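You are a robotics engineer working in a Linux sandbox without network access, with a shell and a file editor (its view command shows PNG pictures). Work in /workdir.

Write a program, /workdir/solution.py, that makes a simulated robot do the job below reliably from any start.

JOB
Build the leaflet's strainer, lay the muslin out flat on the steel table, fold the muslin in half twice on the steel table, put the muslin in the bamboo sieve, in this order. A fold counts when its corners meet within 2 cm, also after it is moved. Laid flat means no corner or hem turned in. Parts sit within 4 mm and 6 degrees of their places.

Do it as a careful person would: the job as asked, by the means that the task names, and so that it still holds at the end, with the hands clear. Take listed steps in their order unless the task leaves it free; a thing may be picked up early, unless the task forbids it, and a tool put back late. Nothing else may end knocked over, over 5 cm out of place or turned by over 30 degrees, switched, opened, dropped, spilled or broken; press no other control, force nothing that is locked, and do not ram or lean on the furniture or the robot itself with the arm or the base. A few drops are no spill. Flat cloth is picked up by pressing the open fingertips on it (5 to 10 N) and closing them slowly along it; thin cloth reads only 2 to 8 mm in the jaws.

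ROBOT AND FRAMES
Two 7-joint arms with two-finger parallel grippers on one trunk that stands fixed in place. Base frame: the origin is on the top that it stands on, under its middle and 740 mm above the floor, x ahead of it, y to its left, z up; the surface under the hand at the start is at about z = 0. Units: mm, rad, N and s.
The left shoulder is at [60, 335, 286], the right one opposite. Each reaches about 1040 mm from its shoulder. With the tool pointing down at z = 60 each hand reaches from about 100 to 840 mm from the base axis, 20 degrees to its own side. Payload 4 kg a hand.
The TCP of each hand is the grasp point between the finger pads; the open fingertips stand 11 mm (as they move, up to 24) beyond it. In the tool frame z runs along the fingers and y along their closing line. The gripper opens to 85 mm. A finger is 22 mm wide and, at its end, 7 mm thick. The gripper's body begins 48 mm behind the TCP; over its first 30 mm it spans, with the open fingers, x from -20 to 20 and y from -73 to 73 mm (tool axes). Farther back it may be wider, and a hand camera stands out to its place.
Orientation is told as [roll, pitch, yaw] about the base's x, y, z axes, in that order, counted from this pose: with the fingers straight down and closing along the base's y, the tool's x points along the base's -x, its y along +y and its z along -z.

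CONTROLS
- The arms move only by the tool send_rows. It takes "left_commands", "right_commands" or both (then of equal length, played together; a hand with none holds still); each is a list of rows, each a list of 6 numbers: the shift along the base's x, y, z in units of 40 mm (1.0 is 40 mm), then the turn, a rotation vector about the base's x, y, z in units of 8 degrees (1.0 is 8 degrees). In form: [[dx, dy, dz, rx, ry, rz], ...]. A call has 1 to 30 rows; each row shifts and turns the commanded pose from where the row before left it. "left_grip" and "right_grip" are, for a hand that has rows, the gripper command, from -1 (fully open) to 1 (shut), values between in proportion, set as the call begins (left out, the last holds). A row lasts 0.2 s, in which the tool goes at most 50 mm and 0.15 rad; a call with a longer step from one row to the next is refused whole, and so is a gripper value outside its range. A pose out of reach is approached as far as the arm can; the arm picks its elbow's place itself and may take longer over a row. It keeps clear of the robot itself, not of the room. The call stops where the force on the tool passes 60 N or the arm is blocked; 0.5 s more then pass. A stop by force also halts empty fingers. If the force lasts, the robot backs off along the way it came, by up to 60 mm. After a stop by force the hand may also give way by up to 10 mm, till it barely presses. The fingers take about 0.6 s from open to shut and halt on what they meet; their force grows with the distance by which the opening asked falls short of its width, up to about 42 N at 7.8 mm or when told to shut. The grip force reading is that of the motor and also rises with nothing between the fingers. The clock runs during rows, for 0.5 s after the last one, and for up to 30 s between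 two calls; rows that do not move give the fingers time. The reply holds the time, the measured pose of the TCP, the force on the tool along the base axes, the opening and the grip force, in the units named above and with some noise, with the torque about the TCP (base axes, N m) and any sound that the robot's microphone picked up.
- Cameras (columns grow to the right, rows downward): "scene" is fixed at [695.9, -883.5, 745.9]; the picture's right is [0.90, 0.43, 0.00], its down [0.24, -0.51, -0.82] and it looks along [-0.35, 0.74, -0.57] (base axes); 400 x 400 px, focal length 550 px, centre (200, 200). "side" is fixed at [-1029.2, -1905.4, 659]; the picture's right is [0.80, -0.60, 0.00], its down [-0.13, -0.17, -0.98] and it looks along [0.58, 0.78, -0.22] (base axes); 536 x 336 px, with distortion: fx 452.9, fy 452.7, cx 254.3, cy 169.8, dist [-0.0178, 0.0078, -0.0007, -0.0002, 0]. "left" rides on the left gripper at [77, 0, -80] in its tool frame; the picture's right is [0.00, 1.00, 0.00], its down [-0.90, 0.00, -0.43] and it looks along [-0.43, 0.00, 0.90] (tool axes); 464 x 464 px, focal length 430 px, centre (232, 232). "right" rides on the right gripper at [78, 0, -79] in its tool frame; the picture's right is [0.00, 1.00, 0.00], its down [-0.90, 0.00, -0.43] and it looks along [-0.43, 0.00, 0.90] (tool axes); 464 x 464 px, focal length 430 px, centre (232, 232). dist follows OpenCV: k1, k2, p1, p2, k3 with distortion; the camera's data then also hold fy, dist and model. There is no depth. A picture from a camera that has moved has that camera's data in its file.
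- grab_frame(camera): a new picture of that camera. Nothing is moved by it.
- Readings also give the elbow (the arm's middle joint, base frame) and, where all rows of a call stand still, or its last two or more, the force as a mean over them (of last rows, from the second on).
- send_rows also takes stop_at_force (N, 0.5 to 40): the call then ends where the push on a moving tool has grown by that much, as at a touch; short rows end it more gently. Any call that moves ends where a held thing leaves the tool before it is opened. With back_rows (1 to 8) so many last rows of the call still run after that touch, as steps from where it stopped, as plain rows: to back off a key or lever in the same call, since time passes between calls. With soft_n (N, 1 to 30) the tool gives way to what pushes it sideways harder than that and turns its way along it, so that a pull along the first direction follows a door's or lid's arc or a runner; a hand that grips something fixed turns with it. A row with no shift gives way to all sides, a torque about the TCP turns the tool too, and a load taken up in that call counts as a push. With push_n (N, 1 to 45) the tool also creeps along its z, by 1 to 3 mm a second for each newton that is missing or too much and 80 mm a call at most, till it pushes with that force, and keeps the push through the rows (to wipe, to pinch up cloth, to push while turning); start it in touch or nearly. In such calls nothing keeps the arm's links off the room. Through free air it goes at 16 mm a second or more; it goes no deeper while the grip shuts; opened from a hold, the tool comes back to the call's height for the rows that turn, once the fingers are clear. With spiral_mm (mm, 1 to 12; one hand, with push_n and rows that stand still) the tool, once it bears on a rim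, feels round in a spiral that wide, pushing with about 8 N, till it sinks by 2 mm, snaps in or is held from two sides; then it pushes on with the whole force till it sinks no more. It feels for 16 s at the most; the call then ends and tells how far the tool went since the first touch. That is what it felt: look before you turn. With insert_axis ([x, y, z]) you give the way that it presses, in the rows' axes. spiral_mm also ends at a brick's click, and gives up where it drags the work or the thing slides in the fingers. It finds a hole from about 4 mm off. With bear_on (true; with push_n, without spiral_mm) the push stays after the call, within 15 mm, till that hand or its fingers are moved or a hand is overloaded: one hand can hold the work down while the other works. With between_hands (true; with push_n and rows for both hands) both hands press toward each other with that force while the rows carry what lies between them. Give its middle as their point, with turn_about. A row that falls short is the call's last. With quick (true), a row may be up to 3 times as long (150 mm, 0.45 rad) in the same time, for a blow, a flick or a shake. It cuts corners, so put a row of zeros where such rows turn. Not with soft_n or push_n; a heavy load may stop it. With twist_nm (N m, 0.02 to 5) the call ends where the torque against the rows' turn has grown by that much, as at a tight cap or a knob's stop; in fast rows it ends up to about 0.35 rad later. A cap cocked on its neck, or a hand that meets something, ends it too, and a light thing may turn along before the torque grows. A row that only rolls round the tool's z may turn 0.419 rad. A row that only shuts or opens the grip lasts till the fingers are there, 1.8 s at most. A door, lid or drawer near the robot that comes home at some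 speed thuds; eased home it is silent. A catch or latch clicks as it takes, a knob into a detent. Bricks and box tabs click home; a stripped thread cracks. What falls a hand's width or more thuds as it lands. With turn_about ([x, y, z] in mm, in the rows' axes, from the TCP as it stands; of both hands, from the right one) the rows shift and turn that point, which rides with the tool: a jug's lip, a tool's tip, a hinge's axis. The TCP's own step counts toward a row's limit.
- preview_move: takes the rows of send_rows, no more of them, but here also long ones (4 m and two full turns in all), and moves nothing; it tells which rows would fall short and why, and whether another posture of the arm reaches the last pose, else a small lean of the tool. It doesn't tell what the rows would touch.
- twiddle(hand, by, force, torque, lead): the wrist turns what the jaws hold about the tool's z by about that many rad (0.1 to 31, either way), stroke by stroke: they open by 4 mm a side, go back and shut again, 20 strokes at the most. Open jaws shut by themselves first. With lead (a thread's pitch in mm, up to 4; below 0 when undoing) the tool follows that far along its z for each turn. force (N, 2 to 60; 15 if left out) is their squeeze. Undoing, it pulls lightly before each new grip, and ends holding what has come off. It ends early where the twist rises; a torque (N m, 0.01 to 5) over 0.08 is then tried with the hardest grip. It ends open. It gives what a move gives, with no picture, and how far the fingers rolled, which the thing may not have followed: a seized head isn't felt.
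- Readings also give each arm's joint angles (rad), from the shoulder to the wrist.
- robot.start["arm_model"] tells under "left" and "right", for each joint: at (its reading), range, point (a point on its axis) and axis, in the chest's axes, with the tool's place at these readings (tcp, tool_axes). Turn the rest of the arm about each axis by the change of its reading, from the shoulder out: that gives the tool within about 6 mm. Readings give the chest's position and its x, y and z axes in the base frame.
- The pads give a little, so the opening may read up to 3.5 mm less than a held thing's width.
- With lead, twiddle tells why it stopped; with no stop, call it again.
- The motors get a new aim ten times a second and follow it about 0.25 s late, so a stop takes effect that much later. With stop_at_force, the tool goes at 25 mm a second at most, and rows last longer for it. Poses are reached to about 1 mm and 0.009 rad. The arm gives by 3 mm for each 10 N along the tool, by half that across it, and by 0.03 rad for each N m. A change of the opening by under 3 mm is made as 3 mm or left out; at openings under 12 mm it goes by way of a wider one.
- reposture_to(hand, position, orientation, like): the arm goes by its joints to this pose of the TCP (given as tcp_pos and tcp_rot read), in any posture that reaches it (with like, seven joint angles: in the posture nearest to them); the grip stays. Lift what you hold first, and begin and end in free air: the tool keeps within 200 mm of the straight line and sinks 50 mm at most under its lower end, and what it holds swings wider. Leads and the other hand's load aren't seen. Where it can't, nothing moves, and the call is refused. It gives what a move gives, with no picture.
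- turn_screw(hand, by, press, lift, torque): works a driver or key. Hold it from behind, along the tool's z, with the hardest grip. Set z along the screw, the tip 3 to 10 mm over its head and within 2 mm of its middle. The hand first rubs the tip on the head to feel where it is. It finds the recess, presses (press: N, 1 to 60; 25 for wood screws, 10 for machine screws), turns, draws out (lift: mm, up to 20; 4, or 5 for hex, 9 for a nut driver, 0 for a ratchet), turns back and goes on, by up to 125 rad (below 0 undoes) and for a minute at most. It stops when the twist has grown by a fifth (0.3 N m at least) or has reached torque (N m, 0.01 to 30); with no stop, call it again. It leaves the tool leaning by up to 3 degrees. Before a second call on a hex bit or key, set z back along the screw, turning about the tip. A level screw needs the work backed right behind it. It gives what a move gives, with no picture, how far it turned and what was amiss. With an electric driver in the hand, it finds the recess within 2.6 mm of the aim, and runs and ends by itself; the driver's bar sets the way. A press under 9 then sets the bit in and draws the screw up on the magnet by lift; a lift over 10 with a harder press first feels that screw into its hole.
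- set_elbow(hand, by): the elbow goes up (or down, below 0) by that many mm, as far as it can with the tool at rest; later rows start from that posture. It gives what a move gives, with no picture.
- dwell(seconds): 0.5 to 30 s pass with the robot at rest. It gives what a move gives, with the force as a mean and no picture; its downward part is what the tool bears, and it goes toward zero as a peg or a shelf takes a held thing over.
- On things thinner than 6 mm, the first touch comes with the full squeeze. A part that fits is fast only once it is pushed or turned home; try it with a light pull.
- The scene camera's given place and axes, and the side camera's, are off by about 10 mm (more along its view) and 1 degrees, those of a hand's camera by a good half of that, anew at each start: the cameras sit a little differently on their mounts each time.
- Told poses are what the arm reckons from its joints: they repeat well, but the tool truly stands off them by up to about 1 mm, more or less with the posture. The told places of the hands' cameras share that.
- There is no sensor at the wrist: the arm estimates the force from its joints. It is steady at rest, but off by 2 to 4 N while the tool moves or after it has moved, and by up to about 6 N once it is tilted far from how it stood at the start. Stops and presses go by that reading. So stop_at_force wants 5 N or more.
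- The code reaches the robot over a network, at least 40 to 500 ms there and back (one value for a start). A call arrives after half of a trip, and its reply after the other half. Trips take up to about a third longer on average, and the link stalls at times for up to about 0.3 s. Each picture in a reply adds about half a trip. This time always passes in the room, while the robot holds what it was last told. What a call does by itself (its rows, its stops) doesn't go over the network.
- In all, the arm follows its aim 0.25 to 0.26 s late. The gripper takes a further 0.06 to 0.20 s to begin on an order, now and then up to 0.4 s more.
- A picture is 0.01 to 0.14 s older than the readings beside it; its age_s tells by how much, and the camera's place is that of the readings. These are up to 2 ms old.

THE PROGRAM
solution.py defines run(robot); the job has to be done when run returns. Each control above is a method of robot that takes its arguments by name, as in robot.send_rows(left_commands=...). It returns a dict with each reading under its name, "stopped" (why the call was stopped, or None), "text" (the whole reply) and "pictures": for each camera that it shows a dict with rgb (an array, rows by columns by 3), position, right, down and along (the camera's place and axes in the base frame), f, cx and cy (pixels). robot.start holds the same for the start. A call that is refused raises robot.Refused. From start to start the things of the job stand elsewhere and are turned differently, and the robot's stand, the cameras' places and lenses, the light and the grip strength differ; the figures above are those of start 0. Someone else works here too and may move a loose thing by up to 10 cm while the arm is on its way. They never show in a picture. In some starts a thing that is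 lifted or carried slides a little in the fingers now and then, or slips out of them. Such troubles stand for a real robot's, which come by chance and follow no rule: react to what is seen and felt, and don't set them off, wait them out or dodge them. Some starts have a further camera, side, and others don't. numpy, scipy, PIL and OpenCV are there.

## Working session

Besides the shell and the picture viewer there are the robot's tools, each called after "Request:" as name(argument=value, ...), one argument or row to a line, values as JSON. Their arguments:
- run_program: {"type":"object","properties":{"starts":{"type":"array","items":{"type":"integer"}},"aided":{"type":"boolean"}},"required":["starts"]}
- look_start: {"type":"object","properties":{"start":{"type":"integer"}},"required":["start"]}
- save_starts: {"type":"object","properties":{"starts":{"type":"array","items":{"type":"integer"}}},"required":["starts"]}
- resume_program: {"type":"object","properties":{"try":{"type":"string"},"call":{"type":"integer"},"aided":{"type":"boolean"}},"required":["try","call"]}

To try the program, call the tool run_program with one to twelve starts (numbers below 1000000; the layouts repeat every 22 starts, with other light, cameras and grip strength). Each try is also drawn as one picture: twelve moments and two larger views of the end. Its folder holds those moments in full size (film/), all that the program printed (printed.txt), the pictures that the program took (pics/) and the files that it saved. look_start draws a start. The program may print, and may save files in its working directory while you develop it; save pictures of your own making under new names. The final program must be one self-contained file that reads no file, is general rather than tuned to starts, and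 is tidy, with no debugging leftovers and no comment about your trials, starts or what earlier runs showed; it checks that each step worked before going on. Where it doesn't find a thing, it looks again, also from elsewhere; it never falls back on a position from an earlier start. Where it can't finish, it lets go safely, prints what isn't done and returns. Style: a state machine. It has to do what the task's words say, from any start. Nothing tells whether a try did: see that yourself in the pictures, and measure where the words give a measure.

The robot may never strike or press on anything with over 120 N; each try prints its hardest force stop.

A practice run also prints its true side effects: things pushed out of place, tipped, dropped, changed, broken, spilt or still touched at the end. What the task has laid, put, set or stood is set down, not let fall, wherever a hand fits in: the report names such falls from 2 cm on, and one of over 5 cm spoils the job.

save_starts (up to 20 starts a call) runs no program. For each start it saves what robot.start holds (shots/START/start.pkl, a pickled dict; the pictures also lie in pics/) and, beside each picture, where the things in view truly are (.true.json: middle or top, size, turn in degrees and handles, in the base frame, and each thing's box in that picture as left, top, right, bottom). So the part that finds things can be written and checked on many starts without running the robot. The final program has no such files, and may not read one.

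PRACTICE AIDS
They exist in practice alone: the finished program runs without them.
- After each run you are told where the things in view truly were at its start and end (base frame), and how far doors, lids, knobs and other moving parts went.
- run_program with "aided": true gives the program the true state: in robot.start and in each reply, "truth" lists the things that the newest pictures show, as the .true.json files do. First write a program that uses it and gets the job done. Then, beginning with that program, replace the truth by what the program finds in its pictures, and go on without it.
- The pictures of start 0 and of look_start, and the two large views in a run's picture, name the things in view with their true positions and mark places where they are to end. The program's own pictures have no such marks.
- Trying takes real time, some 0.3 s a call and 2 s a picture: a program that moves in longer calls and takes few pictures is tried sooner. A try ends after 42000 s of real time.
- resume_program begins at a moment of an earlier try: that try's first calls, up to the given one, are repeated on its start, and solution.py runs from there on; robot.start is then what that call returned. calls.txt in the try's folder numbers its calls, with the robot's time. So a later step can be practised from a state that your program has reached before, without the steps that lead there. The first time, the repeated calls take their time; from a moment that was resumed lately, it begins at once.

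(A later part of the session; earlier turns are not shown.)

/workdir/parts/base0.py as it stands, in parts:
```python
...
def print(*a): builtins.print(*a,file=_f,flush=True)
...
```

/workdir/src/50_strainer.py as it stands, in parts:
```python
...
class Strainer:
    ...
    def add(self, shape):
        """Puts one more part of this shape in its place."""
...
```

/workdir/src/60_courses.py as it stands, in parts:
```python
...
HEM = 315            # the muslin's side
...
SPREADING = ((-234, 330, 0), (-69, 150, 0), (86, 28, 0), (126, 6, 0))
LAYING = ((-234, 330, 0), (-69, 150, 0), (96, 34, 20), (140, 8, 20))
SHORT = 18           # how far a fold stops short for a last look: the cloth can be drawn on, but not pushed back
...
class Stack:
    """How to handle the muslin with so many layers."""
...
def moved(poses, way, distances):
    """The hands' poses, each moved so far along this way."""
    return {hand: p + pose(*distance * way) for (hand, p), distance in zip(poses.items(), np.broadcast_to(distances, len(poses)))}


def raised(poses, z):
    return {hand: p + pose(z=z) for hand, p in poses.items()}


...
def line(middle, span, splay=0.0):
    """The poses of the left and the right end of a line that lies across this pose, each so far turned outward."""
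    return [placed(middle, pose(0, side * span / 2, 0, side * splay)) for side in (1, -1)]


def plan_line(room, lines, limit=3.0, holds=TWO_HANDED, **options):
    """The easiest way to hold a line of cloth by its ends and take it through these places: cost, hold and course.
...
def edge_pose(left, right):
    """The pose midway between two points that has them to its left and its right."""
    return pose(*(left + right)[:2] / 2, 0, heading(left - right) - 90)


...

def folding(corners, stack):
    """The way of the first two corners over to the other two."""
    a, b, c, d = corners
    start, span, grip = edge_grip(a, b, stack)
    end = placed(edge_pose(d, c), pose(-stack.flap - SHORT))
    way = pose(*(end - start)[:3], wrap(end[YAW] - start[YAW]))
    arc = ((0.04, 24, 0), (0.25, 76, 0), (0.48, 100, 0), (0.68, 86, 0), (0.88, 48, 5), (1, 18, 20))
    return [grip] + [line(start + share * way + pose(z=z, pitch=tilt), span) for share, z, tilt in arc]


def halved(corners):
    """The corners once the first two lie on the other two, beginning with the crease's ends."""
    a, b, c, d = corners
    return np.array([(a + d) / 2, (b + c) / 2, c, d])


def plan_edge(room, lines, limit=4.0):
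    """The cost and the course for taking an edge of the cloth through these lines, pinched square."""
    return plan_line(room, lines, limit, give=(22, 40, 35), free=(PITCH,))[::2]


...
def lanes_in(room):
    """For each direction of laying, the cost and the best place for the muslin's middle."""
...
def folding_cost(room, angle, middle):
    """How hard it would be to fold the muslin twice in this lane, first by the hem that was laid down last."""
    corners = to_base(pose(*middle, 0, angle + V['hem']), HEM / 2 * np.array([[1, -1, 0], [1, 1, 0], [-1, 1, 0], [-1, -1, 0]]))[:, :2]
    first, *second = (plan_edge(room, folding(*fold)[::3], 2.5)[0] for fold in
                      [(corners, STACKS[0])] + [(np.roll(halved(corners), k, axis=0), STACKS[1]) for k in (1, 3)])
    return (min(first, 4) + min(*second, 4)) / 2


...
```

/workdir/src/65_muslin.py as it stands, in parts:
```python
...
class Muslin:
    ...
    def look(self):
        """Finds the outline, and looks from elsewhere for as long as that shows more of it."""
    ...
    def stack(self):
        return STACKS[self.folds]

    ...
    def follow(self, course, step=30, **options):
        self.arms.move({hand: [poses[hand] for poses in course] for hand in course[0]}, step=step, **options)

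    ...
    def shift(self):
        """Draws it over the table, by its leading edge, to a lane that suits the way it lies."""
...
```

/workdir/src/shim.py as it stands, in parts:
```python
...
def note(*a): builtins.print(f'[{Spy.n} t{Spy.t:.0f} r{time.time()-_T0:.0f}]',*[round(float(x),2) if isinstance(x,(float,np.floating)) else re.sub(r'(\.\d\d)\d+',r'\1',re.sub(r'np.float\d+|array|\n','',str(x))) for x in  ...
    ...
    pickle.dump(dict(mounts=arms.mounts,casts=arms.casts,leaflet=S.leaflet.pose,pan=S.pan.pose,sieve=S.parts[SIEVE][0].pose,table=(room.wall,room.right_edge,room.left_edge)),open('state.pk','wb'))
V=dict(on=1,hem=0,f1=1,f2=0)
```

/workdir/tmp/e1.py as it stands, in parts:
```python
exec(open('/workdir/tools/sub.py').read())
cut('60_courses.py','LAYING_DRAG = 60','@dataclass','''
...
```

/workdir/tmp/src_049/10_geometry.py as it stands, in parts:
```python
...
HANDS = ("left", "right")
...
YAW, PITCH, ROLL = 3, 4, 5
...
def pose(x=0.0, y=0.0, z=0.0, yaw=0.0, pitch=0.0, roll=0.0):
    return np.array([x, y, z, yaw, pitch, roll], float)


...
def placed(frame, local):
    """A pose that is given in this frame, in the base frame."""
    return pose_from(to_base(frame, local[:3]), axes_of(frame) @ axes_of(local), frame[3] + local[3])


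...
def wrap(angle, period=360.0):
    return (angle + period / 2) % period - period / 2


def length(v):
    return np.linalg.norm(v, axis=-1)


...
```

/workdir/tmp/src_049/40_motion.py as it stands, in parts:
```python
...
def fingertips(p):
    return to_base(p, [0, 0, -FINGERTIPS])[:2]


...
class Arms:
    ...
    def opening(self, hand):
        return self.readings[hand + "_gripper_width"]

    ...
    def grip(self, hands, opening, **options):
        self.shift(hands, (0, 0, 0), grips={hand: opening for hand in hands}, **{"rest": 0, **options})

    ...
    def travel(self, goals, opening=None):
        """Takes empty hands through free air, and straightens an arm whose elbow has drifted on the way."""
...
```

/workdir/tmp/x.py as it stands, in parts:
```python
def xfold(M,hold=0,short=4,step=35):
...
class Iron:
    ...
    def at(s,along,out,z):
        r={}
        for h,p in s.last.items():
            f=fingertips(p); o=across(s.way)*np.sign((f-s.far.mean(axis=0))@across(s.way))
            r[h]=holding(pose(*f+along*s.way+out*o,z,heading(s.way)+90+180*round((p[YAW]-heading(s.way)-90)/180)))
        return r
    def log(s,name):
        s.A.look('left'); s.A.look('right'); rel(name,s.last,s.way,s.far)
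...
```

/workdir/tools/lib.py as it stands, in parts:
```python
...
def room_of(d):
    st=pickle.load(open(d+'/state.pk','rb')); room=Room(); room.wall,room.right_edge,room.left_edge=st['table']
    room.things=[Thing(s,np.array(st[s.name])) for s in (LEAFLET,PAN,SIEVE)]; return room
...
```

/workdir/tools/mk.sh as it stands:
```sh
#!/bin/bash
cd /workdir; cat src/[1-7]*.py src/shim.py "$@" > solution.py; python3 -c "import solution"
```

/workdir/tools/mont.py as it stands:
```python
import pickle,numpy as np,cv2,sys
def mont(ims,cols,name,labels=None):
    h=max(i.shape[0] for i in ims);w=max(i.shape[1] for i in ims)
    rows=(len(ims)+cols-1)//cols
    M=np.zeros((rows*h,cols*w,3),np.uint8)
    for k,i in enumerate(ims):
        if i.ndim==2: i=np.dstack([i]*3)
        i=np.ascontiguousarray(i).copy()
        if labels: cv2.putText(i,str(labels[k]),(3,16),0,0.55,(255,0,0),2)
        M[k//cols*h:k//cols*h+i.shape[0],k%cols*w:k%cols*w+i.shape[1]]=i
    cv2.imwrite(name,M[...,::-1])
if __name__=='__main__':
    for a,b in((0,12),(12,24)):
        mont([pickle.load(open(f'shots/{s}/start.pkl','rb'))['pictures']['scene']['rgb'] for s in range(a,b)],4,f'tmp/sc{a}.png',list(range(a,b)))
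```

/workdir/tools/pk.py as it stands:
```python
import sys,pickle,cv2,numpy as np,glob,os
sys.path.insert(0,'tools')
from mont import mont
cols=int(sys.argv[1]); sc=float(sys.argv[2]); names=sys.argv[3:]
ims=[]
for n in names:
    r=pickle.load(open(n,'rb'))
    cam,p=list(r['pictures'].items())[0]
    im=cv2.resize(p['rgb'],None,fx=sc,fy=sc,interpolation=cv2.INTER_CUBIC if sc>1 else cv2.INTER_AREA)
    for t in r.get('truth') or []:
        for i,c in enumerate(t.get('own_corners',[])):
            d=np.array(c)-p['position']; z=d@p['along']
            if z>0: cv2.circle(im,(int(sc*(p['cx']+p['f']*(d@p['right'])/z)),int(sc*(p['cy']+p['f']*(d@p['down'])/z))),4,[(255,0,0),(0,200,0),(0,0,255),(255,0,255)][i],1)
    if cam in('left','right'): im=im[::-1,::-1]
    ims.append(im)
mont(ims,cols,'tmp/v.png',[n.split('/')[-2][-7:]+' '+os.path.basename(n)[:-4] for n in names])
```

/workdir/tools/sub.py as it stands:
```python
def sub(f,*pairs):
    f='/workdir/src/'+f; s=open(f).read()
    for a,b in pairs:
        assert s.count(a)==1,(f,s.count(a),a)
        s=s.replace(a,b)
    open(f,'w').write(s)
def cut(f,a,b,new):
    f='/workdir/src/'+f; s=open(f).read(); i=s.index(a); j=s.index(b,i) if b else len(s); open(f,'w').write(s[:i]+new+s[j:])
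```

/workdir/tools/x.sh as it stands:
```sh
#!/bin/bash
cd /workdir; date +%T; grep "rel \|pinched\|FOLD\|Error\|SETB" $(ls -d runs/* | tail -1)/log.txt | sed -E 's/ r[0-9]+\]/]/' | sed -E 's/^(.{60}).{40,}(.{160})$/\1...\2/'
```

View /workdir/tmp/v.png

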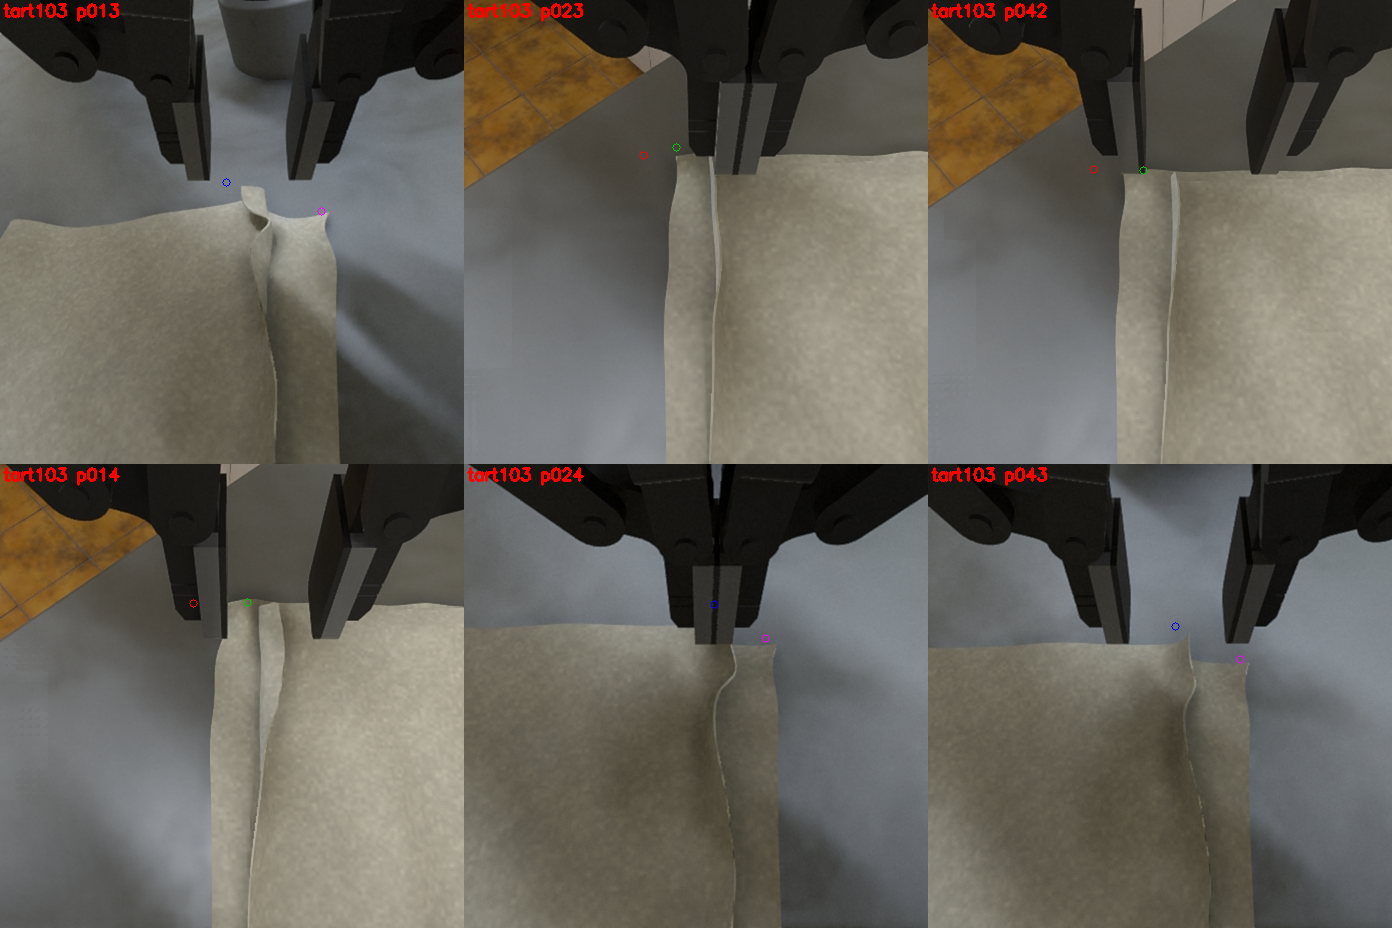

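```bash
cd /workdir && cat >> tmp/x.py <<'EOF'
def wipe(s,a,b,z,out=0,F=0):
    A,M=s.A,s.M
    M.follow([s.at(a,out,45)],grips=dict.fromkeys(HANDS,0),rest=2); M.follow([s.at(a,out,z)],15); M.follow([s.at(b,out,z)],10)
    if F: A.shift(HANDS,(0,0,0),rest=3,push_n=F)
    A.shift(HANDS,(0,0,50),step=20,rest=2); s.log(f'wipe{a},{b},{z},{F}')
EOF
cat > tmp/r.py <<'EOF'
STACKS = (Stack((HEM, HEM), 30, 29, 24, 0, 2.5, 42), Stack((HEM, 152), 34, 30, 24, 0, 4.5, 44), STACKS[2])
def body(job,M):
    M.way=-M.way
    I=xfold(M,short=0,step=20); wipe(I,-32,22,6,F=15); M.look(); I=xfold(M,short=0,step=20); wipe(I,-32,22,10,F=15); M.look()
EOF
tools/mk.sh tmp/st.py tmp/x.py tmp/r.py
```

```text
(no output)
```

Request:
resume_program(
  try="049_start103",
  call=145,
  aided=true,
)

```text
start 103: the program ran to its end; ended at 489 s after 49 calls; force stops 0; side effects: none; picture: runs/054_start103/film.png
truly, at the start (base frame, mm): sieve batten middle [442.0, 260.0, 13.0], turned -86.0 degrees; sieve batten middle [590.0, 158.0, 13.0], turned -50.0 degrees; bamboo sieve middle [269.0, 189.0, 21.0], turned 75.0 degrees; muslin middle [382.0, -80.0, 14.0], its own corners [[494.0, -103.0, 1.0], [461.0, -7.0, 1.0], [313.0, -92.0, 1.0], [300.0, -174.0, 1.0]], 26% lying open; steel table top [320.0, -54.0, 0.0], turned 90.0 degrees; bamboo sieve top [269.0, 189.0, 4.0], turned -105.0 degrees; light switch rocker middle [734.0, 150.0, 453.0], turned to 7.0 degrees (shut -7.0, open 7.0); strainer leaflet middle [610.0, -188.0, 133.0], turned -90.0 degrees; blue syrup pan middle [340.0, -370.0, 38.0], turned 0.0 degrees
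truly, at the end (base frame, mm): sieve batten middle [341.0, -426.0, 79.0], turned 0.0 degrees; sieve batten middle [342.0, -316.0, 79.0], turned 0.0 degrees; bamboo sieve middle [340.0, -371.0, 104.0], turned 90.0 degrees; muslin middle [341.0, -19.0, 4.0], its own corners [[354.0, -56.0, 15.0], [400.0, 3.0, 12.0], [358.0, -133.0, 1.0], [304.0, -96.0, 10.0]], 26% lying open; steel table top [320.0, -54.0, 0.0], turned 90.0 degrees; bamboo sieve top [340.0, -371.0, 87.0], turned 180.0 degrees; light switch rocker middle [734.0, 150.0, 453.0], turned to 7.0 degrees (shut -7.0, open 7.0); strainer leaflet middle [610.0, -188.0, 133.0], turned -90.0 degrees
truly, parts that move: light switch rocker turns from -7 (shut) to 7 (open) degrees: 7 at the start, 7 to 7 on the way, 7 at the end
```

```bash
cd /workdir; cat >> tools/x.sh <<'EOF'
d=$(ls -d runs/* | tail -1); f=""; for n in $(grep "rel [^b]" $d/log.txt | sed -E 's/^\[([0-9]+) .*/\1/'); do f="$f $(printf "$d/p%03d.pkl $d/p%03d.pkl" $((n-1)) $n)"; done; python3 tools/pk.py 4 0.7 $f
EOF
tools/x.sh
```

```text
00:52:40
[3 t381] FOLD [(3.16), (3.03), (0.01), (3.06)]
[6 t388] rel b l0(-24,15,10) r3(-31,21,1)
[9 t400] pinched [2.4, 1.6]
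[14 t408] rel u l0(-16,19,8) l1(33,22,1) r2(48,17,1) r3(-17,22,12)
[22 t421] rel wipe-32,22,6,15 l0(21,19,7) l1(68,22,1) r3(30,23,11)
[25 t426] FOLD [(4.23), (4.85)]
[28 t434] rel b l0(-30,-23,7) l1(-27,23,1)
[31 t446] pinched [7.2, 4.3]
[36 t457] rel u l0(-8,-30,15) l2(52,21,1)
[44 t473] rel wipe-32,22,10,15 l0(-7,-29,15) l2(52,21,1)
```

View /workdir/tmp/v.png

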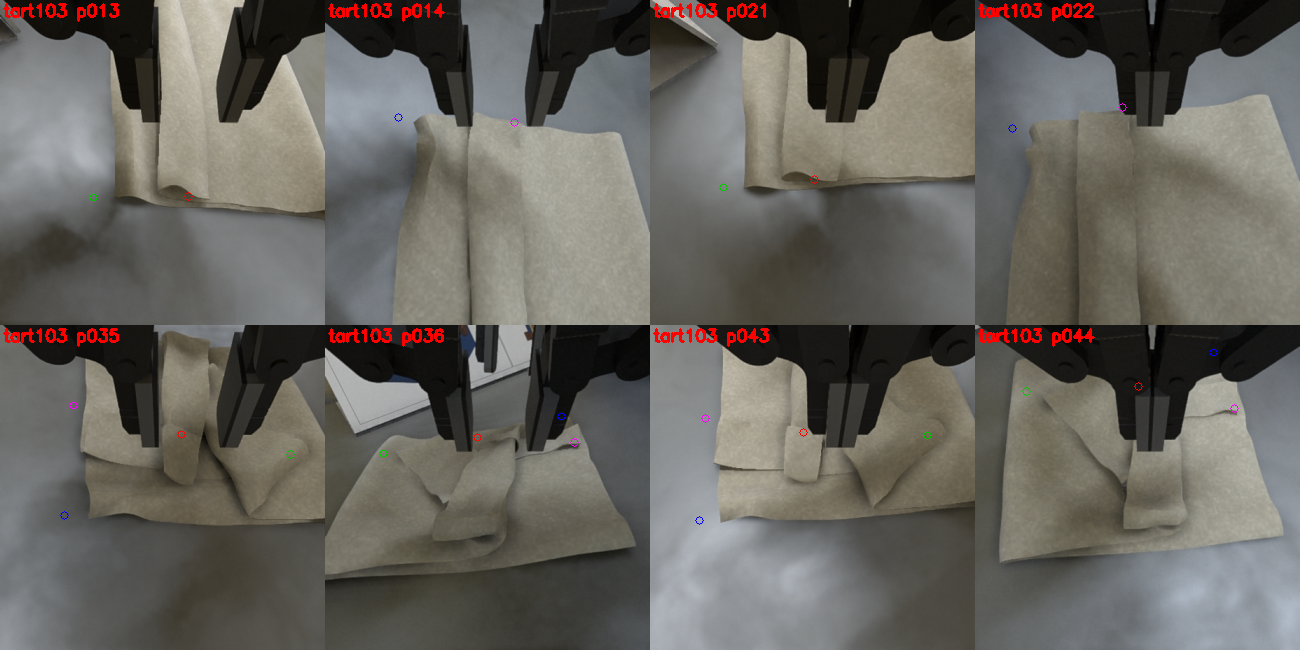

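```bash
cd /workdir && python3 tools/fs.py 049 b | grep "^ [0-9]* \(FO\|ST\)\|^==" | sed -E 's/ !s now the measured one//g; s/^(== [^ ]* on 1 hem [-0-9]* z [0-9]).*/\1/' | cut -c1-260; sed -n '/^def folding/,/^def halved/p' tmp/src_049/60_courses.py
```

```text
== 49_start100 on 1 hem -2 z 9
 226 FO0 w1.9,1.9 |j l1(-5,22,70)r2(-10,28,62) |m l0(119,26,11)l1(6,23,99)r2(9,26,93)r3(87,-1,2) |m l0(66,27,11)l1(7,22,62)r2(9,26,55)r3(34,-2,2) |u l0(16,25,6)l1(23,26,14)r2(23,29,8)r3(-17,-0,1) L0.5[11,50]
 256 FO1 w1.9,2.7 |j l2(-8,20,68)l3(0,-39,4) |m l1(59,27,6)l2(8,19,98) |m l1(7,24,6)l2(9,20,60)r0(114,-38,1) |u l1(-29,20,5)l2(26,21,1) L0.28[55,98,113,128,144,148]
 287 ST !muslin is out of reach SH L0.28
 304 ST !muslin is out of reach SH L0.28
 319 ST !muslin is out of reach SH
== 49_start101 on 1 hem 2 z 9
== 49_start102 on 1 hem -2 z 9
 174 FO0 w1.4,2.2 |j l2(-8,23,57)r1(-3,17,56) |m l2(7,25,85)l3(112,16,18)r0(53,23,3)r1(-0,16,86) |m l2(8,25,48)l3(58,21,18)r0(1,17,3)r1(1,16,49) |u l2(18,22,11)l3(26,18,1)r0(-24,23,1)r1(10,18,1) L0.46[13,34]
 204 FO1 w2.5,2.5 |j l0(-5,-24,51)l1(0,11,54) |m l1(1,11,85)l2(102,48,8)l3(112,40,1) |m l1(0,10,48)l2(49,37,8)l3(59,29,1) |u l0(13,-29,2)l1(8,12,8)l2(2,39,7)l3(12,32,1) L0.23[14,22,28,42,61,69]
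 235 ST w2.9,3.2 END 8,18,23,48,56,64
== 49_start103 on 1 hem -2 z 0
 148 FO0 w1.9,1.9 |j r2(-4,26,56)l1(-5,22,55) |m r2(3,24,86)r3(102,15,23)l0(122,24,1)l1(8,24,87) |m r2(3,23,49)r3(49,15,23)l0(69,24,1)l1(8,23,49) |u r2(11,25,10)r3(18,24,4)l0(22,24,1)l1(11,26,4) L0.48[9,11]
 177 FO1 w2.4,2.9 |j r0(2,18,57)r1(2,1,59) |m r0(1,18,92)r1(1,1,93)r2(113,24,15)r3(118,-10,1) |m r0(2,18,54)r1(2,2,56)r2(60,18,16)r3(65,-16,1) |u r0(7,19,7)r1(14,3,14)r2(31,16,12)r3(31,-23,1) L0.24[19,21,25,34,41,49]
 206 ST w2.4,2.9 END 21,22,29,33,38,42
== 49_start104 on 1 hem -2 z 9
== 49_start105 on 1 hem -2 z 0
 151 FO0 w1.9,1.9 |j r2(-8,28,56)l1(-5,20,56) |m r2(8,27,87)r3(65,4,1)l0(52,40,1)l1(8,19,90) |m r2(9,25,49)r3(11,21,1)l0(7,25,2)l1(7,20,52) |u r2(16,27,1)r3(-27,22,1)l0(-24,28,1)l1(19,25,1) L0.43[43,44]
 180 FO1 w3.5,7.7 |j r2(-9,19,61) |m l1(93,-40,9)r2(8,19,93) |m l0(69,-52,14)l1(40,-40,8)r0(69,-40,14)r2(9,19,55) |u r0(35,-19,3)r1(7,-33,4)r2(10,13,1) L0.24[31,41,46,101,103,126]
 211 ST w8.0,1.9 END 23,43,45,54,70,77
== 49_start106 on 1 hem 2 z 0
 239 FO0 w1.6,4.0 |j l3(-0,5,84)r0(-8,28,61) |m l2(115,35,1)l3(-0,6,113)r0(2,29,90)r1(107,-2,1) |m l2(62,31,1)l3(2,5,76)r0(3,30,54)r1(54,2,1) |u l2(29,32,3)l3(23,14,24)r0(17,27,11)r1(4,-2,1) L0.48[28,33]
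 269 FO1 w2.4,2.4 |j l0(1,8,79)l1(2,8,51) |m l0(0,12,110)l1(0,6,83)l2(112,24,8)l3(78,35,1) |m l0(2,12,74)l1(-1,6,47)l2(59,17,8)l3(26,28,2) |u l0(17,6,34)l1(-3,9,5)l2(29,20,9)l3(-5,32,2) L0.24[23,31,34,35,37,47]
 300 ST w2.8,8.4 END 17,37,89,97,109,112
== 49_start107 on 1 hem 2 z 0
== 049_start96 on 1 hem -2 z 9
 205 FO0 w1.7,1.7 |j l2(1,20,78)r1(-13,10,45) |m l2(-0,18,107)l3(117,33,9)r0(130,20,1)r1(9,3,71) |m l2(2,17,71)l3(64,30,9)r0(77,23,1)r1(8,3,32) |u l2(8,23,26)l3(18,27,11)r0(23,24,1)r1(-11,3,2) L0.48[18,40]
 234 FO1 w2.0,3.9 |j l0(-1,24,56)l1(3,0,48) |m l0(1,24,87)l1(-4,-0,79)l2(80,43,1)l3(124,29,1) |m l0(2,23,49)l1(-3,-1,41)l2(27,20,1)l3(74,6,1) |u l0(9,21,3)l1(-4,-5,8)l2(-1,31,1)l3(37,-4,1) L0.25[14,29,37,38,42,52]
 265 ST w2.5,2.8 END 18,33,34,41,45,51
== 049_start97 on 1 hem -2 z 0
 184 FO0 w1.6,2.0 |j l2(-7,25,56)r1(-2,17,57) |m l2(7,27,91)l3(118,5,20)r0(115,33,1)r1(1,19,87) |m l2(8,26,53)l3(65,11,20)r0(62,27,1)r1(1,19,50) |u l2(10,30,5)l3(22,18,15)r0(26,29,1)r1(0,19,2) L0.49[20,28]
 215 FO1 w5.1,2.3 |j r0(-1,30,52)r1(1,12,67) |m r0(4,31,86)r1(3,11,99)r2(59,19,1)r3(93,14,5) |m r0(-1,31,48)r1(2,11,62)r2(6,14,1)r3(40,9,4) |u r0(7,27,6)r1(15,4,24)r2(-19,21,1)r3(11,16,2) L0.23[12,25,27,30,30,44]
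 244 ST w2.3,5.1 END 18,20,24,29,31,38
== 049_start98 on 1 hem -2 z 9
 293 FO0 w1.7,2.1 |j l1(-7,24,69)r2(-12,21,67) |m l0(98,38,2)l1(4,21,103)r2(14,18,93)r3(94,-14,1) |m l0(46,26,3)l1(6,21,63)r2(14,19,53)r3(41,-1,1) |u l0(14,28,1)l1(16,24,20)r2(22,23,11)r3(-1,-1,1) L0.46[19,35]
 324 FO1 w2.1,2.1 |j l2(-12,36,76)l3(6,5,47) |m l0(119,-9,6)l1(64,19,2)l2(9,37,109)l3(-5,6,75) |m l0(66,-1,6)l1(11,28,2)l2(11,36,71)l3(-6,6,38) |u l0(21,28,8)l1(-39,44,3)l2(29,33,12)l3(-7,1,8) L0.24[11,39,48,54,62,70]
 355 ST END 11,39,48,54,62,70
== 049_start99 on 1 hem 2 z 9
```

```bash
cd /workdir && cat >> tmp/x.py <<'EOF'
def relay(s,along=8,tilt=55,z=None,inset=20,flap=11):
    A,M=s.A,s.M; z=z or s.stack.skim+1.5
    F=edge_pose(*s.far); tips=np.mean([fingertips(p) for p in s.last.values()],axis=0); x0=(tips-F[:2])@s.way+along
    span=length(s.far[0]-s.far[1])-2*inset
    lines=[line(placed(F,pose(x,0,h,0,t)),span) for x,h,t in ((x0,z,0),(x0-8,35,10),(x0-45,75,tilt),(x0-15,50,tilt-5),(-flap-8,22,40),(-flap,z+1,35))]
    cost,course=plan_line(M.room,lines,5,give=(22,40,18),free=(PITCH,))[::2]; note('FOLD relay',cost,[p[3:] for p in course[2].values()])
    A.travel(raised(course[0],60),38); M.follow(course[:1],15,rest=2); A.grip(HANDS,0,rest=1); note('pinched',[A.opening(h) for h in HANDS])
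    M.follow(course[1:3],18,despite_slips=True); s.last=course[2]; s.log('top')
    M.follow(course[3:],14,despite_slips=True); s.last=course[-1]
    A.grip(HANDS,22); M.follow([raised(moved(s.last,s.way,22),25),raised(moved(s.last,s.way,22),70)],15); s.log('relaid')
EOF
cat > tmp/r.py <<'EOF'
def body(job,M):
    I=xfold(M,short=25,step=20); relay(I); M.look(); I=xfold(M,short=25,step=20); relay(I); M.look()
EOF
tools/mk.sh tmp/st.py tmp/x.py tmp/r.py
```

```text
(no output)
```

Request:
resume_program(
  try="049_start103",
  call=145,
  aided=true,
)

```text
start 103: the program ran to its end; ended at 409 s after 15 calls; force stops 0; side effects: none; picture: runs/055_start103/film.png
truly, at the start (base frame, mm): sieve batten middle [442.0, 260.0, 13.0], turned -86.0 degrees; sieve batten middle [590.0, 158.0, 13.0], turned -50.0 degrees; bamboo sieve middle [269.0, 189.0, 21.0], turned 75.0 degrees; muslin middle [382.0, -80.0, 14.0], its own corners [[494.0, -103.0, 1.0], [461.0, -7.0, 1.0], [313.0, -92.0, 1.0], [300.0, -174.0, 1.0]], 26% lying open; steel table top [320.0, -54.0, 0.0], turned 90.0 degrees; bamboo sieve top [269.0, 189.0, 4.0], turned -105.0 degrees; light switch rocker middle [734.0, 150.0, 453.0], turned to 7.0 degrees (shut -7.0, open 7.0); strainer leaflet middle [610.0, -188.0, 133.0], turned -90.0 degrees; blue syrup pan middle [340.0, -370.0, 38.0], turned 0.0 degrees
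truly, at the end (base frame, mm): sieve batten middle [341.0, -426.0, 79.0], turned 0.0 degrees; sieve batten middle [342.0, -316.0, 79.0], turned 0.0 degrees; bamboo sieve middle [340.0, -371.0, 104.0], turned 90.0 degrees; muslin middle [282.0, 176.0, 3.0], its own corners [[328.0, 339.0, 9.0], [347.0, 322.0, 14.0], [144.0, 98.0, 23.0], [121.0, 124.0, 1.0]], 50% lying open; steel table top [320.0, -54.0, 0.0], turned 90.0 degrees; bamboo sieve top [340.0, -371.0, 87.0], turned 180.0 degrees
truly, parts that move: light switch rocker turns from -7 (shut) to 7 (open) degrees: 7 at the start, 7 to 7 on the way, 7 at the end
EXC 'NoneType' object is not subscriptable
```

```bash
/workdir/tools/x.sh
```

```text
00:56:11
[3 t381] FOLD [(0.34), (3.04), (3.08), (3.08)]
[6 t390] rel b r2(-1,24,1) l1(-4,26,1)
[9 t397] pinched [6.0, 1.9]
[14 t406] rel u r2(10,23,23) r3(44,20,1) l0(36,26,9) l1(11,26,14)
[15 t409] Traceback (most recent call last):  File "solution...                                                                                                      ~~~~~~^^^TypeError: 'NoneType' object is not subscriptable
```

View /workdir/tmp/v.png

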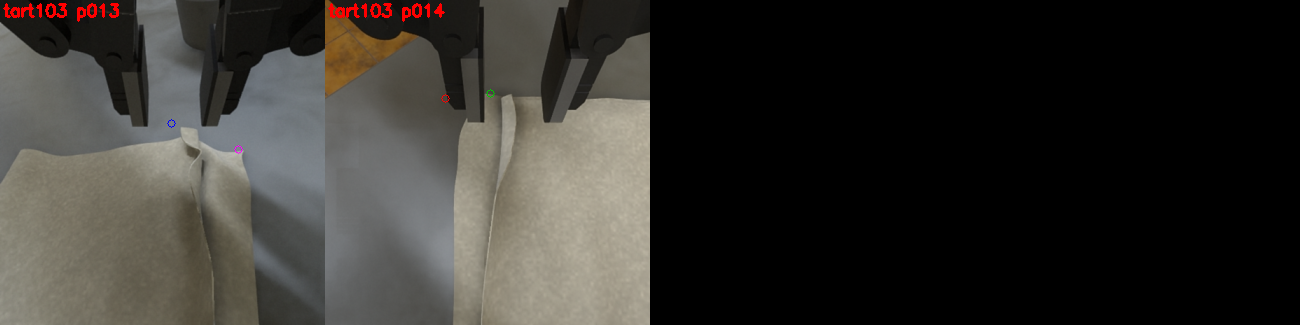

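```bash
cd /workdir && cat >> tmp/x.py <<'EOF'
def relay(s,along=8,z=None,inset=20,flap=11,back=((-45,45,0),(-110,86,0),(-165,100,0),(-235,70,10),(-272,30,20))):
    A,M=s.A,s.M; z=z or s.stack.skim+1.5
    F=edge_pose(*s.far); tips=np.mean([fingertips(p) for p in s.last.values()],axis=0); x0=(tips-F[:2])@s.way+along
    span=length(s.far[0]-s.far[1])-2*inset; n=len(back)
    lines=[line(placed(F,pose(x,0,h,0,t)),span) for x,h,t in ((x0,z,0),*back,*back[-2:0:-1],(-flap-38,48,5),(-flap-6,18,20),(-flap,z+1,20))]
    cost,course=plan_edge(M.room,lines,6); note('FOLD relay',cost,[p[3:] for p in course[n].values()])
    A.travel(raised(course[0],60),38); M.follow(course[:1],15,rest=2); A.grip(HANDS,0,rest=1); note('pinched',[A.opening(h) for h in HANDS])
    M.follow(course[1:n+1],22,despite_slips=True); s.last=course[n]; s.log('top')
    M.follow(course[n+1:],18,despite_slips=True); s.last=course[-1]
    A.grip(HANDS,22); M.follow([raised(moved(s.last,s.way,22),25),raised(moved(s.last,s.way,22),70)],15); s.log('relaid')
EOF
tools/mk.sh tmp/st.py tmp/x.py tmp/r.py
```

```text
(no output)
```

Request:
resume_program(
  try="049_start103",
  call=145,
  aided=true,
)

```text
start 103: the program ran to its end; ended at 525 s after 60 calls; force stops 0; side effects: none; picture: runs/056_start103/film.png
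truly, at the start (base frame, mm): sieve batten middle [442.0, 260.0, 13.0], turned -86.0 degrees; sieve batten middle [590.0, 158.0, 13.0], turned -50.0 degrees; bamboo sieve middle [269.0, 189.0, 21.0], turned 75.0 degrees; muslin middle [382.0, -80.0, 14.0], its own corners [[494.0, -103.0, 1.0], [461.0, -7.0, 1.0], [313.0, -92.0, 1.0], [300.0, -174.0, 1.0]], 26% lying open; steel table top [320.0, -54.0, 0.0], turned 90.0 degrees; bamboo sieve top [269.0, 189.0, 4.0], turned -105.0 degrees; light switch rocker middle [734.0, 150.0, 453.0], turned to 7.0 degrees (shut -7.0, open 7.0); strainer leaflet middle [610.0, -188.0, 133.0], turned -90.0 degrees; blue syrup pan middle [340.0, -370.0, 38.0], turned 0.0 degrees
truly, at the end (base frame, mm): sieve batten middle [341.0, -426.0, 79.0], turned 0.0 degrees; sieve batten middle [342.0, -316.0, 79.0], turned 0.0 degrees; bamboo sieve middle [340.0, -371.0, 104.0], turned 90.0 degrees; muslin middle [202.0, 109.0, 4.0], its own corners [[138.0, 130.0, 17.0], [84.0, 104.0, 12.0], [97.0, 109.0, 3.0], [110.0, 112.0, 1.0]], 27% lying open; steel table top [320.0, -54.0, 0.0], turned 90.0 degrees; light switch rocker middle [734.0, 150.0, 453.0], turned to 7.0 degrees (shut -7.0, open 7.0); strainer leaflet middle [610.0, -188.0, 133.0], turned -90.0 degrees
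truly, parts that move: light switch rocker turns from -7 (shut) to 7 (open) degrees: 7 at the start, 7 to 7 on the way, 7 at the end
```

```bash
/workdir/tools/x.sh
```

```text
01:06:51
[3 t381] FOLD [(0.34), (3.04), (3.08), (3.08)]
[6 t390] rel b r2(-1,24,1) l1(-5,26,1)
[9 t397] pinched [6.0, 1.9]
[14 t406] rel u r2(9,24,22) r3(45,20,1) l0(35,25,10) l1(11,25,15)
[15 t409] FOLD relay 0.42 [([401.7,  -6. , -32. ]), ([ 47.7,  -0. , -20. ])]
[18 t420] pinched [1.6, 1.6]
[21 t425] rel top r2(11,18,46) l1(5,14,46)
[26 t435] rel relaid r2(17,21,9) r3(10,13,1) l0(-1,18,2) l1(16,17,8)
[31 t451] FOLD [(3.99), (4.30)]
[34 t458] rel b l0(-7,10,2) l1(-6,26,8)
[37 t465] pinched [7.9, 2.9]
[42 t474] rel u l0(-17,5,7) l1(-17,23,16) l2(44,23,8) l3(36,16,1)
[43 t477] FOLD relay 1.15 [([136.8, -30. , -20. ]), ([-31.2,   6. ,  44. ])]
[47 t494] pinched [2.4, 6.5]
[50 t499] rel top l0(-4,7,33) l1(-2,25,43)
[55 t509] rel relaid l0(-17,6,17) l1(39,28,12) l2(26,22,3) l3(15,14,1)
```

View /workdir/tmp/v.png

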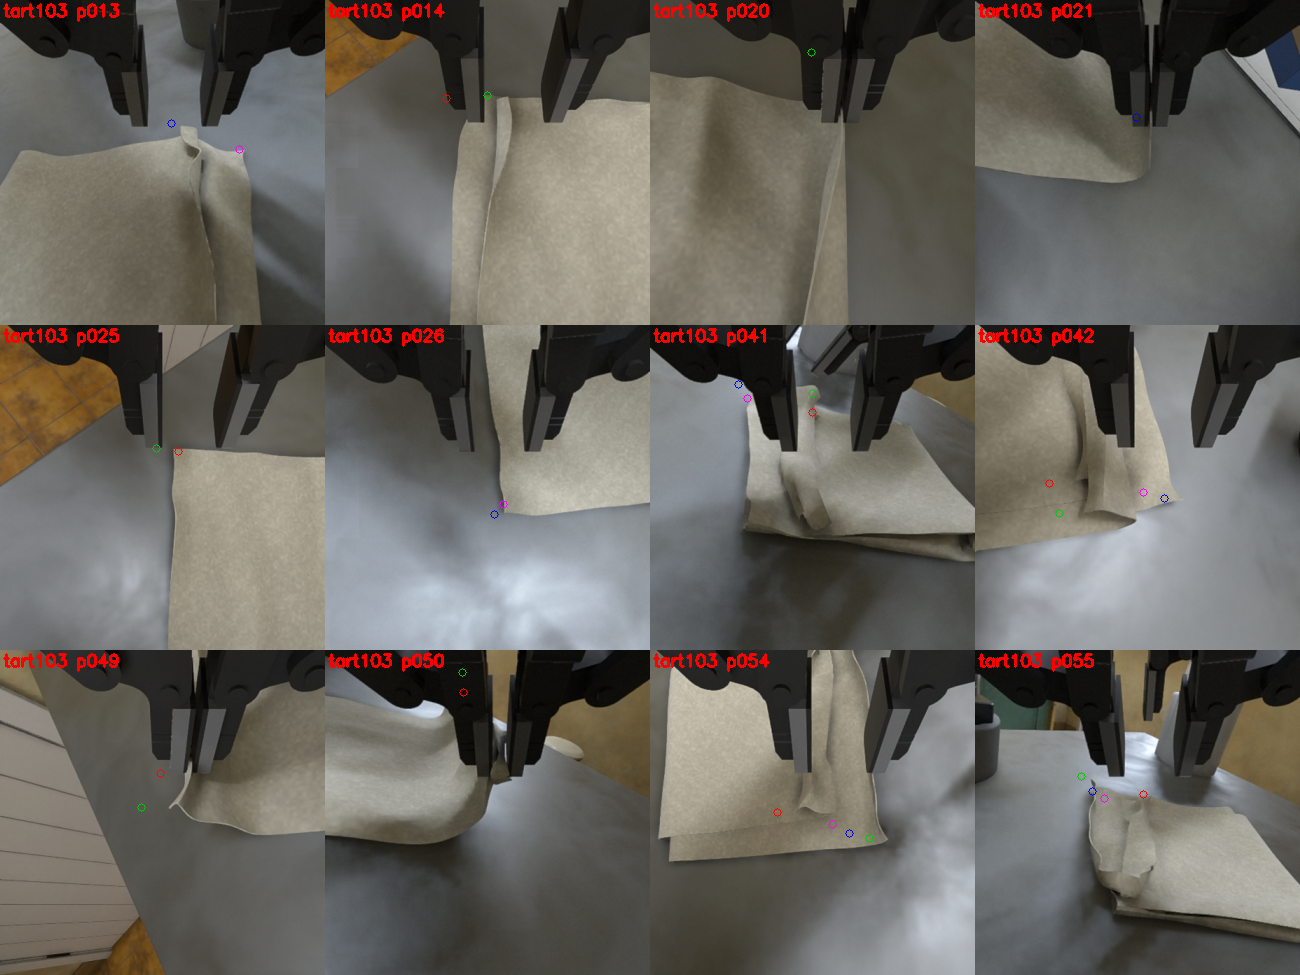

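```bash
cd /workdir && cp -r src tmp/src_051 && cat > /tmp/e.py <<'EOF'
exec(open('/workdir/tools/sub.py').read())
sub('60_courses.py',("(96, 34, 20), (140, 8, 20))","(96, 34, 10), (140, 5, 0))"))
cut('60_courses.py','def folding(','def halved(','''def swinging(starts, ends):
    """The way of a line of cloth from these poses of its two ends over to those."""
    arc = ((0, 0, 0), (0.04, 24, 0.1), (0.25, 76, 0.35), (0.48, 100, 0.5), (0.68, 86, 0.65), (0.88, 48, 0.85), (0.99, 18, 1), (1, 0, 1))
    return [[start + (end - start) * pose(*[share] * 3, *[turn] * 3) + pose(z=z) for start, end in zip(starts, ends)]
            for share, z, turn in arc]


def folding(corners, open_side=0):
    """The way of the first two corners over to the other two. In the second fold, the hems lie to the left (1) or the right (-1)."""
    a, b, c, d = corners
    near = edge_pose(a, b)[YAW]
    far = near + wrap(edge_pose(d, c)[YAW] - near)
    starts, ends = [], []
    for side, first, last in ((1, a, d), (-1, b, c)):
        if not open_side:
            start, end = pose(4, -18 * side, 2.5), pose(-12, -18 * side, 6)
        elif side == open_side:
            start, end = pose(13, -4 * side, 3.5, -90 * side), pose(-13, -12 * side, 10, 90 * side)
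        else:
            start, end = pose(12, -20 * side, pitch=-3), pose(-22, -20 * side, 10, pitch=15)
        starts.append(placed(pose(*first, 0, near), start))
        ends.append(placed(pose(*last, 0, far), end))
    return swinging(starts, ends)


''')
sub('60_courses.py',("""    first, *second = (plan_edge(room, folding(*fold)[::3], 2.5)[0] for fold in
                      [(corners, STACKS[0])] + [(np.roll(halved(corners), k, axis=0), STACKS[1]) for k in (1, 3)])""",
"""    first, *second = (plan_edge(room, folding(*fold)[::3], 2.5)[0] for fold in
                      [(corners, 0)] + [(np.roll(halved(corners), k, axis=0), k) for k in (1, -1)])"""))
EOF
python3 /tmp/e.py; sed -i 's/^V=dict(on=1,hem=0/V=dict(on=1,hem=180/' src/shim.py; cat tools/lib.py; cat > /tmp/t.py <<'EOF'
exec(open('/workdir/tools/lib.py').read())
import time
V=dict(hem=180)
seen=set()
for d in sorted(glob.glob('/workdir/runs/0[345]*/state.pk'))[::-1]:
    d=d[:-9]; k=int(d.split('start')[1])%22
    if k in seen: continue
    seen.add(k); room=room_of(d); t=time.time()
    L=sorted(lanes_in(room))[:16]; F=sorted((c+folding_cost(room,a,m),c,a,m) for c,a,m in L)
    print(k,round(time.time()-t),[(round(float(x),1),round(float(c),1),a,m.astype(int).tolist()) for x,c,a,m in F[:3]],flush=True)
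EOF
python3 /tmp/t.py
```

```text
import glob,pickle,sys,time
sys.path.insert(0,'/workdir/tools')
from mont import mont
for f in sorted(glob.glob('/workdir/src/[1-8]*.py')): exec(compile(open(f).read(),f,'exec'))
np.set_printoptions(precision=1,suppress=True,linewidth=200)
def load(f,mounts):
    r=pickle.load(open(f,'rb')); h,p=list(r['pictures'].items())[0]; a=r['arms']
    v=View(p,h,mounts[h],r.get('casts',{}).get(h)); rr=np.degrees(a[h+'_tcp_rot']); q=pose(*a[h+'_tcp_pos'],*rr[::-1])
    for b in finger_boxes(a[h+'_gripper_width']): v.hide(to_base(q,box_corners(b)))
    v.truth=r.get('truth'); v.arms=a
    return v
def draw(v,things,sc=1):
    im=cv2.resize(v.rgb.astype(np.uint8),None,fx=sc,fy=sc,interpolation=cv2.INTER_CUBIC)
    m=cv2.resize(v.clear,im.shape[1::-1])==0; im[m]=im[m]//2+np.array([0,60,0],np.uint8)
    for t in things:
        P,_=outline_points(t,v)
        for p in v.project(to_base(t.pose,P)): cv2.circle(im,tuple(int(x) for x in np.clip((p+.5)*sc,-1e4,1e4)),0 if sc<1.5 else 1,(0,255,0),-1)
    return im
def loadp(f):
    r=pickle.load(open(f,'rb')); return load(f,r['mounts'])
def tr(v,name): return [t for t in v.truth if name in t['name'] and 'centre' in t]
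def room_of(d):
    st=pickle.load(open(d+'/state.pk','rb')); room=Room(); room.wall,room.right_edge,room.left_edge=st['table']
    room.things=[Thing(s,np.array(st[s.name])) for s in (LEAFLET,PAN,SIEVE)]; return room
def loadc(f,room):
    v=loadp(f); a=v.arms; o=OTHER[v.hand]; q=pose(*a[o+'_tcp_pos'],*np.degrees(a[o+'_tcp_rot'])[::-1])
    for *c,r in hand_balls(q,a[o+'_gripper_width']): v.hide(c+box_corners([(-r,r)]*3)@v.told_axes.T)
    return v
def ortho(views,o,c=None,half=260,cell=1.6):
    c=np.round(o.middle if c is None else c); G=Grid(tuple(c-half),tuple(c+half),cell)
    ms=[(sample(v.balanced,v.project(at_height(G.points,2))),v.from_above(v.warmth,G,2)[1]) for v in views]
    im=ms[0][0]*0.5
    for a,s in ms[::-1]: im[s]=a[s]
    im=np.clip(im,0,255).astype(np.uint8); P=lambda p:tuple(np.round(G.pixel(p)).astype(int).tolist())
    if o is not None:
        for p in o.points[::2]: cv2.circle(im,P(p),0,(0,255,0),-1)
        for p in o.hidden: cv2.circle(im,P(p),1,(255,128,0),-1)
        for t in o.tips: cv2.line(im,P(t.place),P(t.place+t.outward*(170-t.angle)/3),(255,255,0),1)
    for t in tr(views[0],'muslin') if views[0].truth else []:
        for i,q in enumerate(t.get('own_corners',[])): cv2.circle(im,P(q),4,[(255,0,0),(0,200,0),(0,0,255),(255,0,255)][i],1)
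    return im[::-1,::-1].copy()
15 14 [(0.4, 0.2, 45, [320, 130]), (0.4, 0.2, 330, [350, 140]), (0.4, 0.1, 225, [320, 130])]
11 12 [(0.3, 0.0, 60, [340, 170]), (0.3, 0.0, 330, [340, 170]), (0.6, 0.3, 45, [310, 140])]
7 12 [(0.8, 0.4, 60, [320, 190]), (0.9, 0.5, 330, [320, 180]), (1.3, 1.0, 75, [330, 210])]
6 12 [(0.3, 0.1, 330, [340, 180]), (0.3, 0.1, 60, [340, 180]), (0.7, 0.4, 45, [310, 150])]
5 11 [(0.7, 0.3, 60, [330, 190]), (0.7, 0.4, 330, [330, 190]), (1.2, 0.7, 225, [280, 150])]
4 12 [(0.5, 0.3, 60, [330, 190]), (0.6, 0.3, 330, [330, 190]), (1.1, 0.6, 225, [280, 140])]
2 13 [(0.5, 0.3, 45, [320, 130]), (0.5, 0.3, 60, [350, 140]), (0.5, 0.2, 225, [320, 130])]
1 9 [(2.6, 2.2, 60, [290, 200]), (3.5, 2.8, 75, [300, 250]), (4.3, 3.0, 165, [290, 250])]
0 13 [(0.3, 0.1, 60, [350, 140]), (0.3, 0.1, 330, [350, 140]), (0.3, 0.1, 45, [330, 130])]
21 12 [(0.4, 0.2, 60, [330, 190]), (0.5, 0.2, 330, [330, 180]), (0.8, 0.5, 75, [340, 210])]
20 10 [(3.4, 2.6, 240, [280, 160]), (3.5, 2.5, 90, [240, -20]), (3.7, 2.9, 330, [290, 150])]
16 12 [(0.2, 0.0, 330, [360, 160]), (0.3, 0.0, 60, [360, 160]), (0.3, 0.1, 45, [340, 130])]
10 11 [(0.8, 0.4, 60, [320, 190]), (0.9, 0.6, 330, [320, 190]), (1.4, 0.9, 225, [280, 150])]
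9 12 [(0.5, 0.3, 90, [310, -10]), (0.5, 0.4, 180, [310, -20]), (0.6, 0.4, 60, [340, 150])]
8 10 [(0.3, 0.1, 330, [340, 180]), (0.3, 0.1, 60, [340, 180]), (0.6, 0.3, 75, [350, 210])]
19 10 [(0.6, 0.3, 60, [320, 180]), (0.8, 0.4, 330, [320, 180]), (1.1, 0.6, 225, [280, 140])]
18 12 [(0.5, 0.3, 60, [340, 140]), (0.5, 0.3, 330, [340, 140]), (0.5, 0.3, 45, [320, 130])]
17 12 [(0.3, 0.1, 60, [330, 180]), (0.4, 0.1, 330, [330, 180]), (0.7, 0.4, 45, [310, 150])]
14 11 [(0.3, 0.1, 330, [340, 180]), (0.3, 0.0, 60, [340, 180]), (0.5, 0.3, 45, [320, 140])]
13 11 [(0.2, 0.0, 330, [350, 170]), (0.3, 0.0, 60, [350, 170]), (0.4, 0.2, 45, [320, 140])]
12 12 [(0.3, 0.0, 60, [340, 170]), (0.3, 0.0, 330, [340, 170]), (0.4, 0.2, 45, [320, 140])]
3 11 [(1.3, 0.9, 90, [290, -20]), (1.5, 0.9, 180, [280, -40]), (1.5, 1.2, 60, [320, 160])]
```

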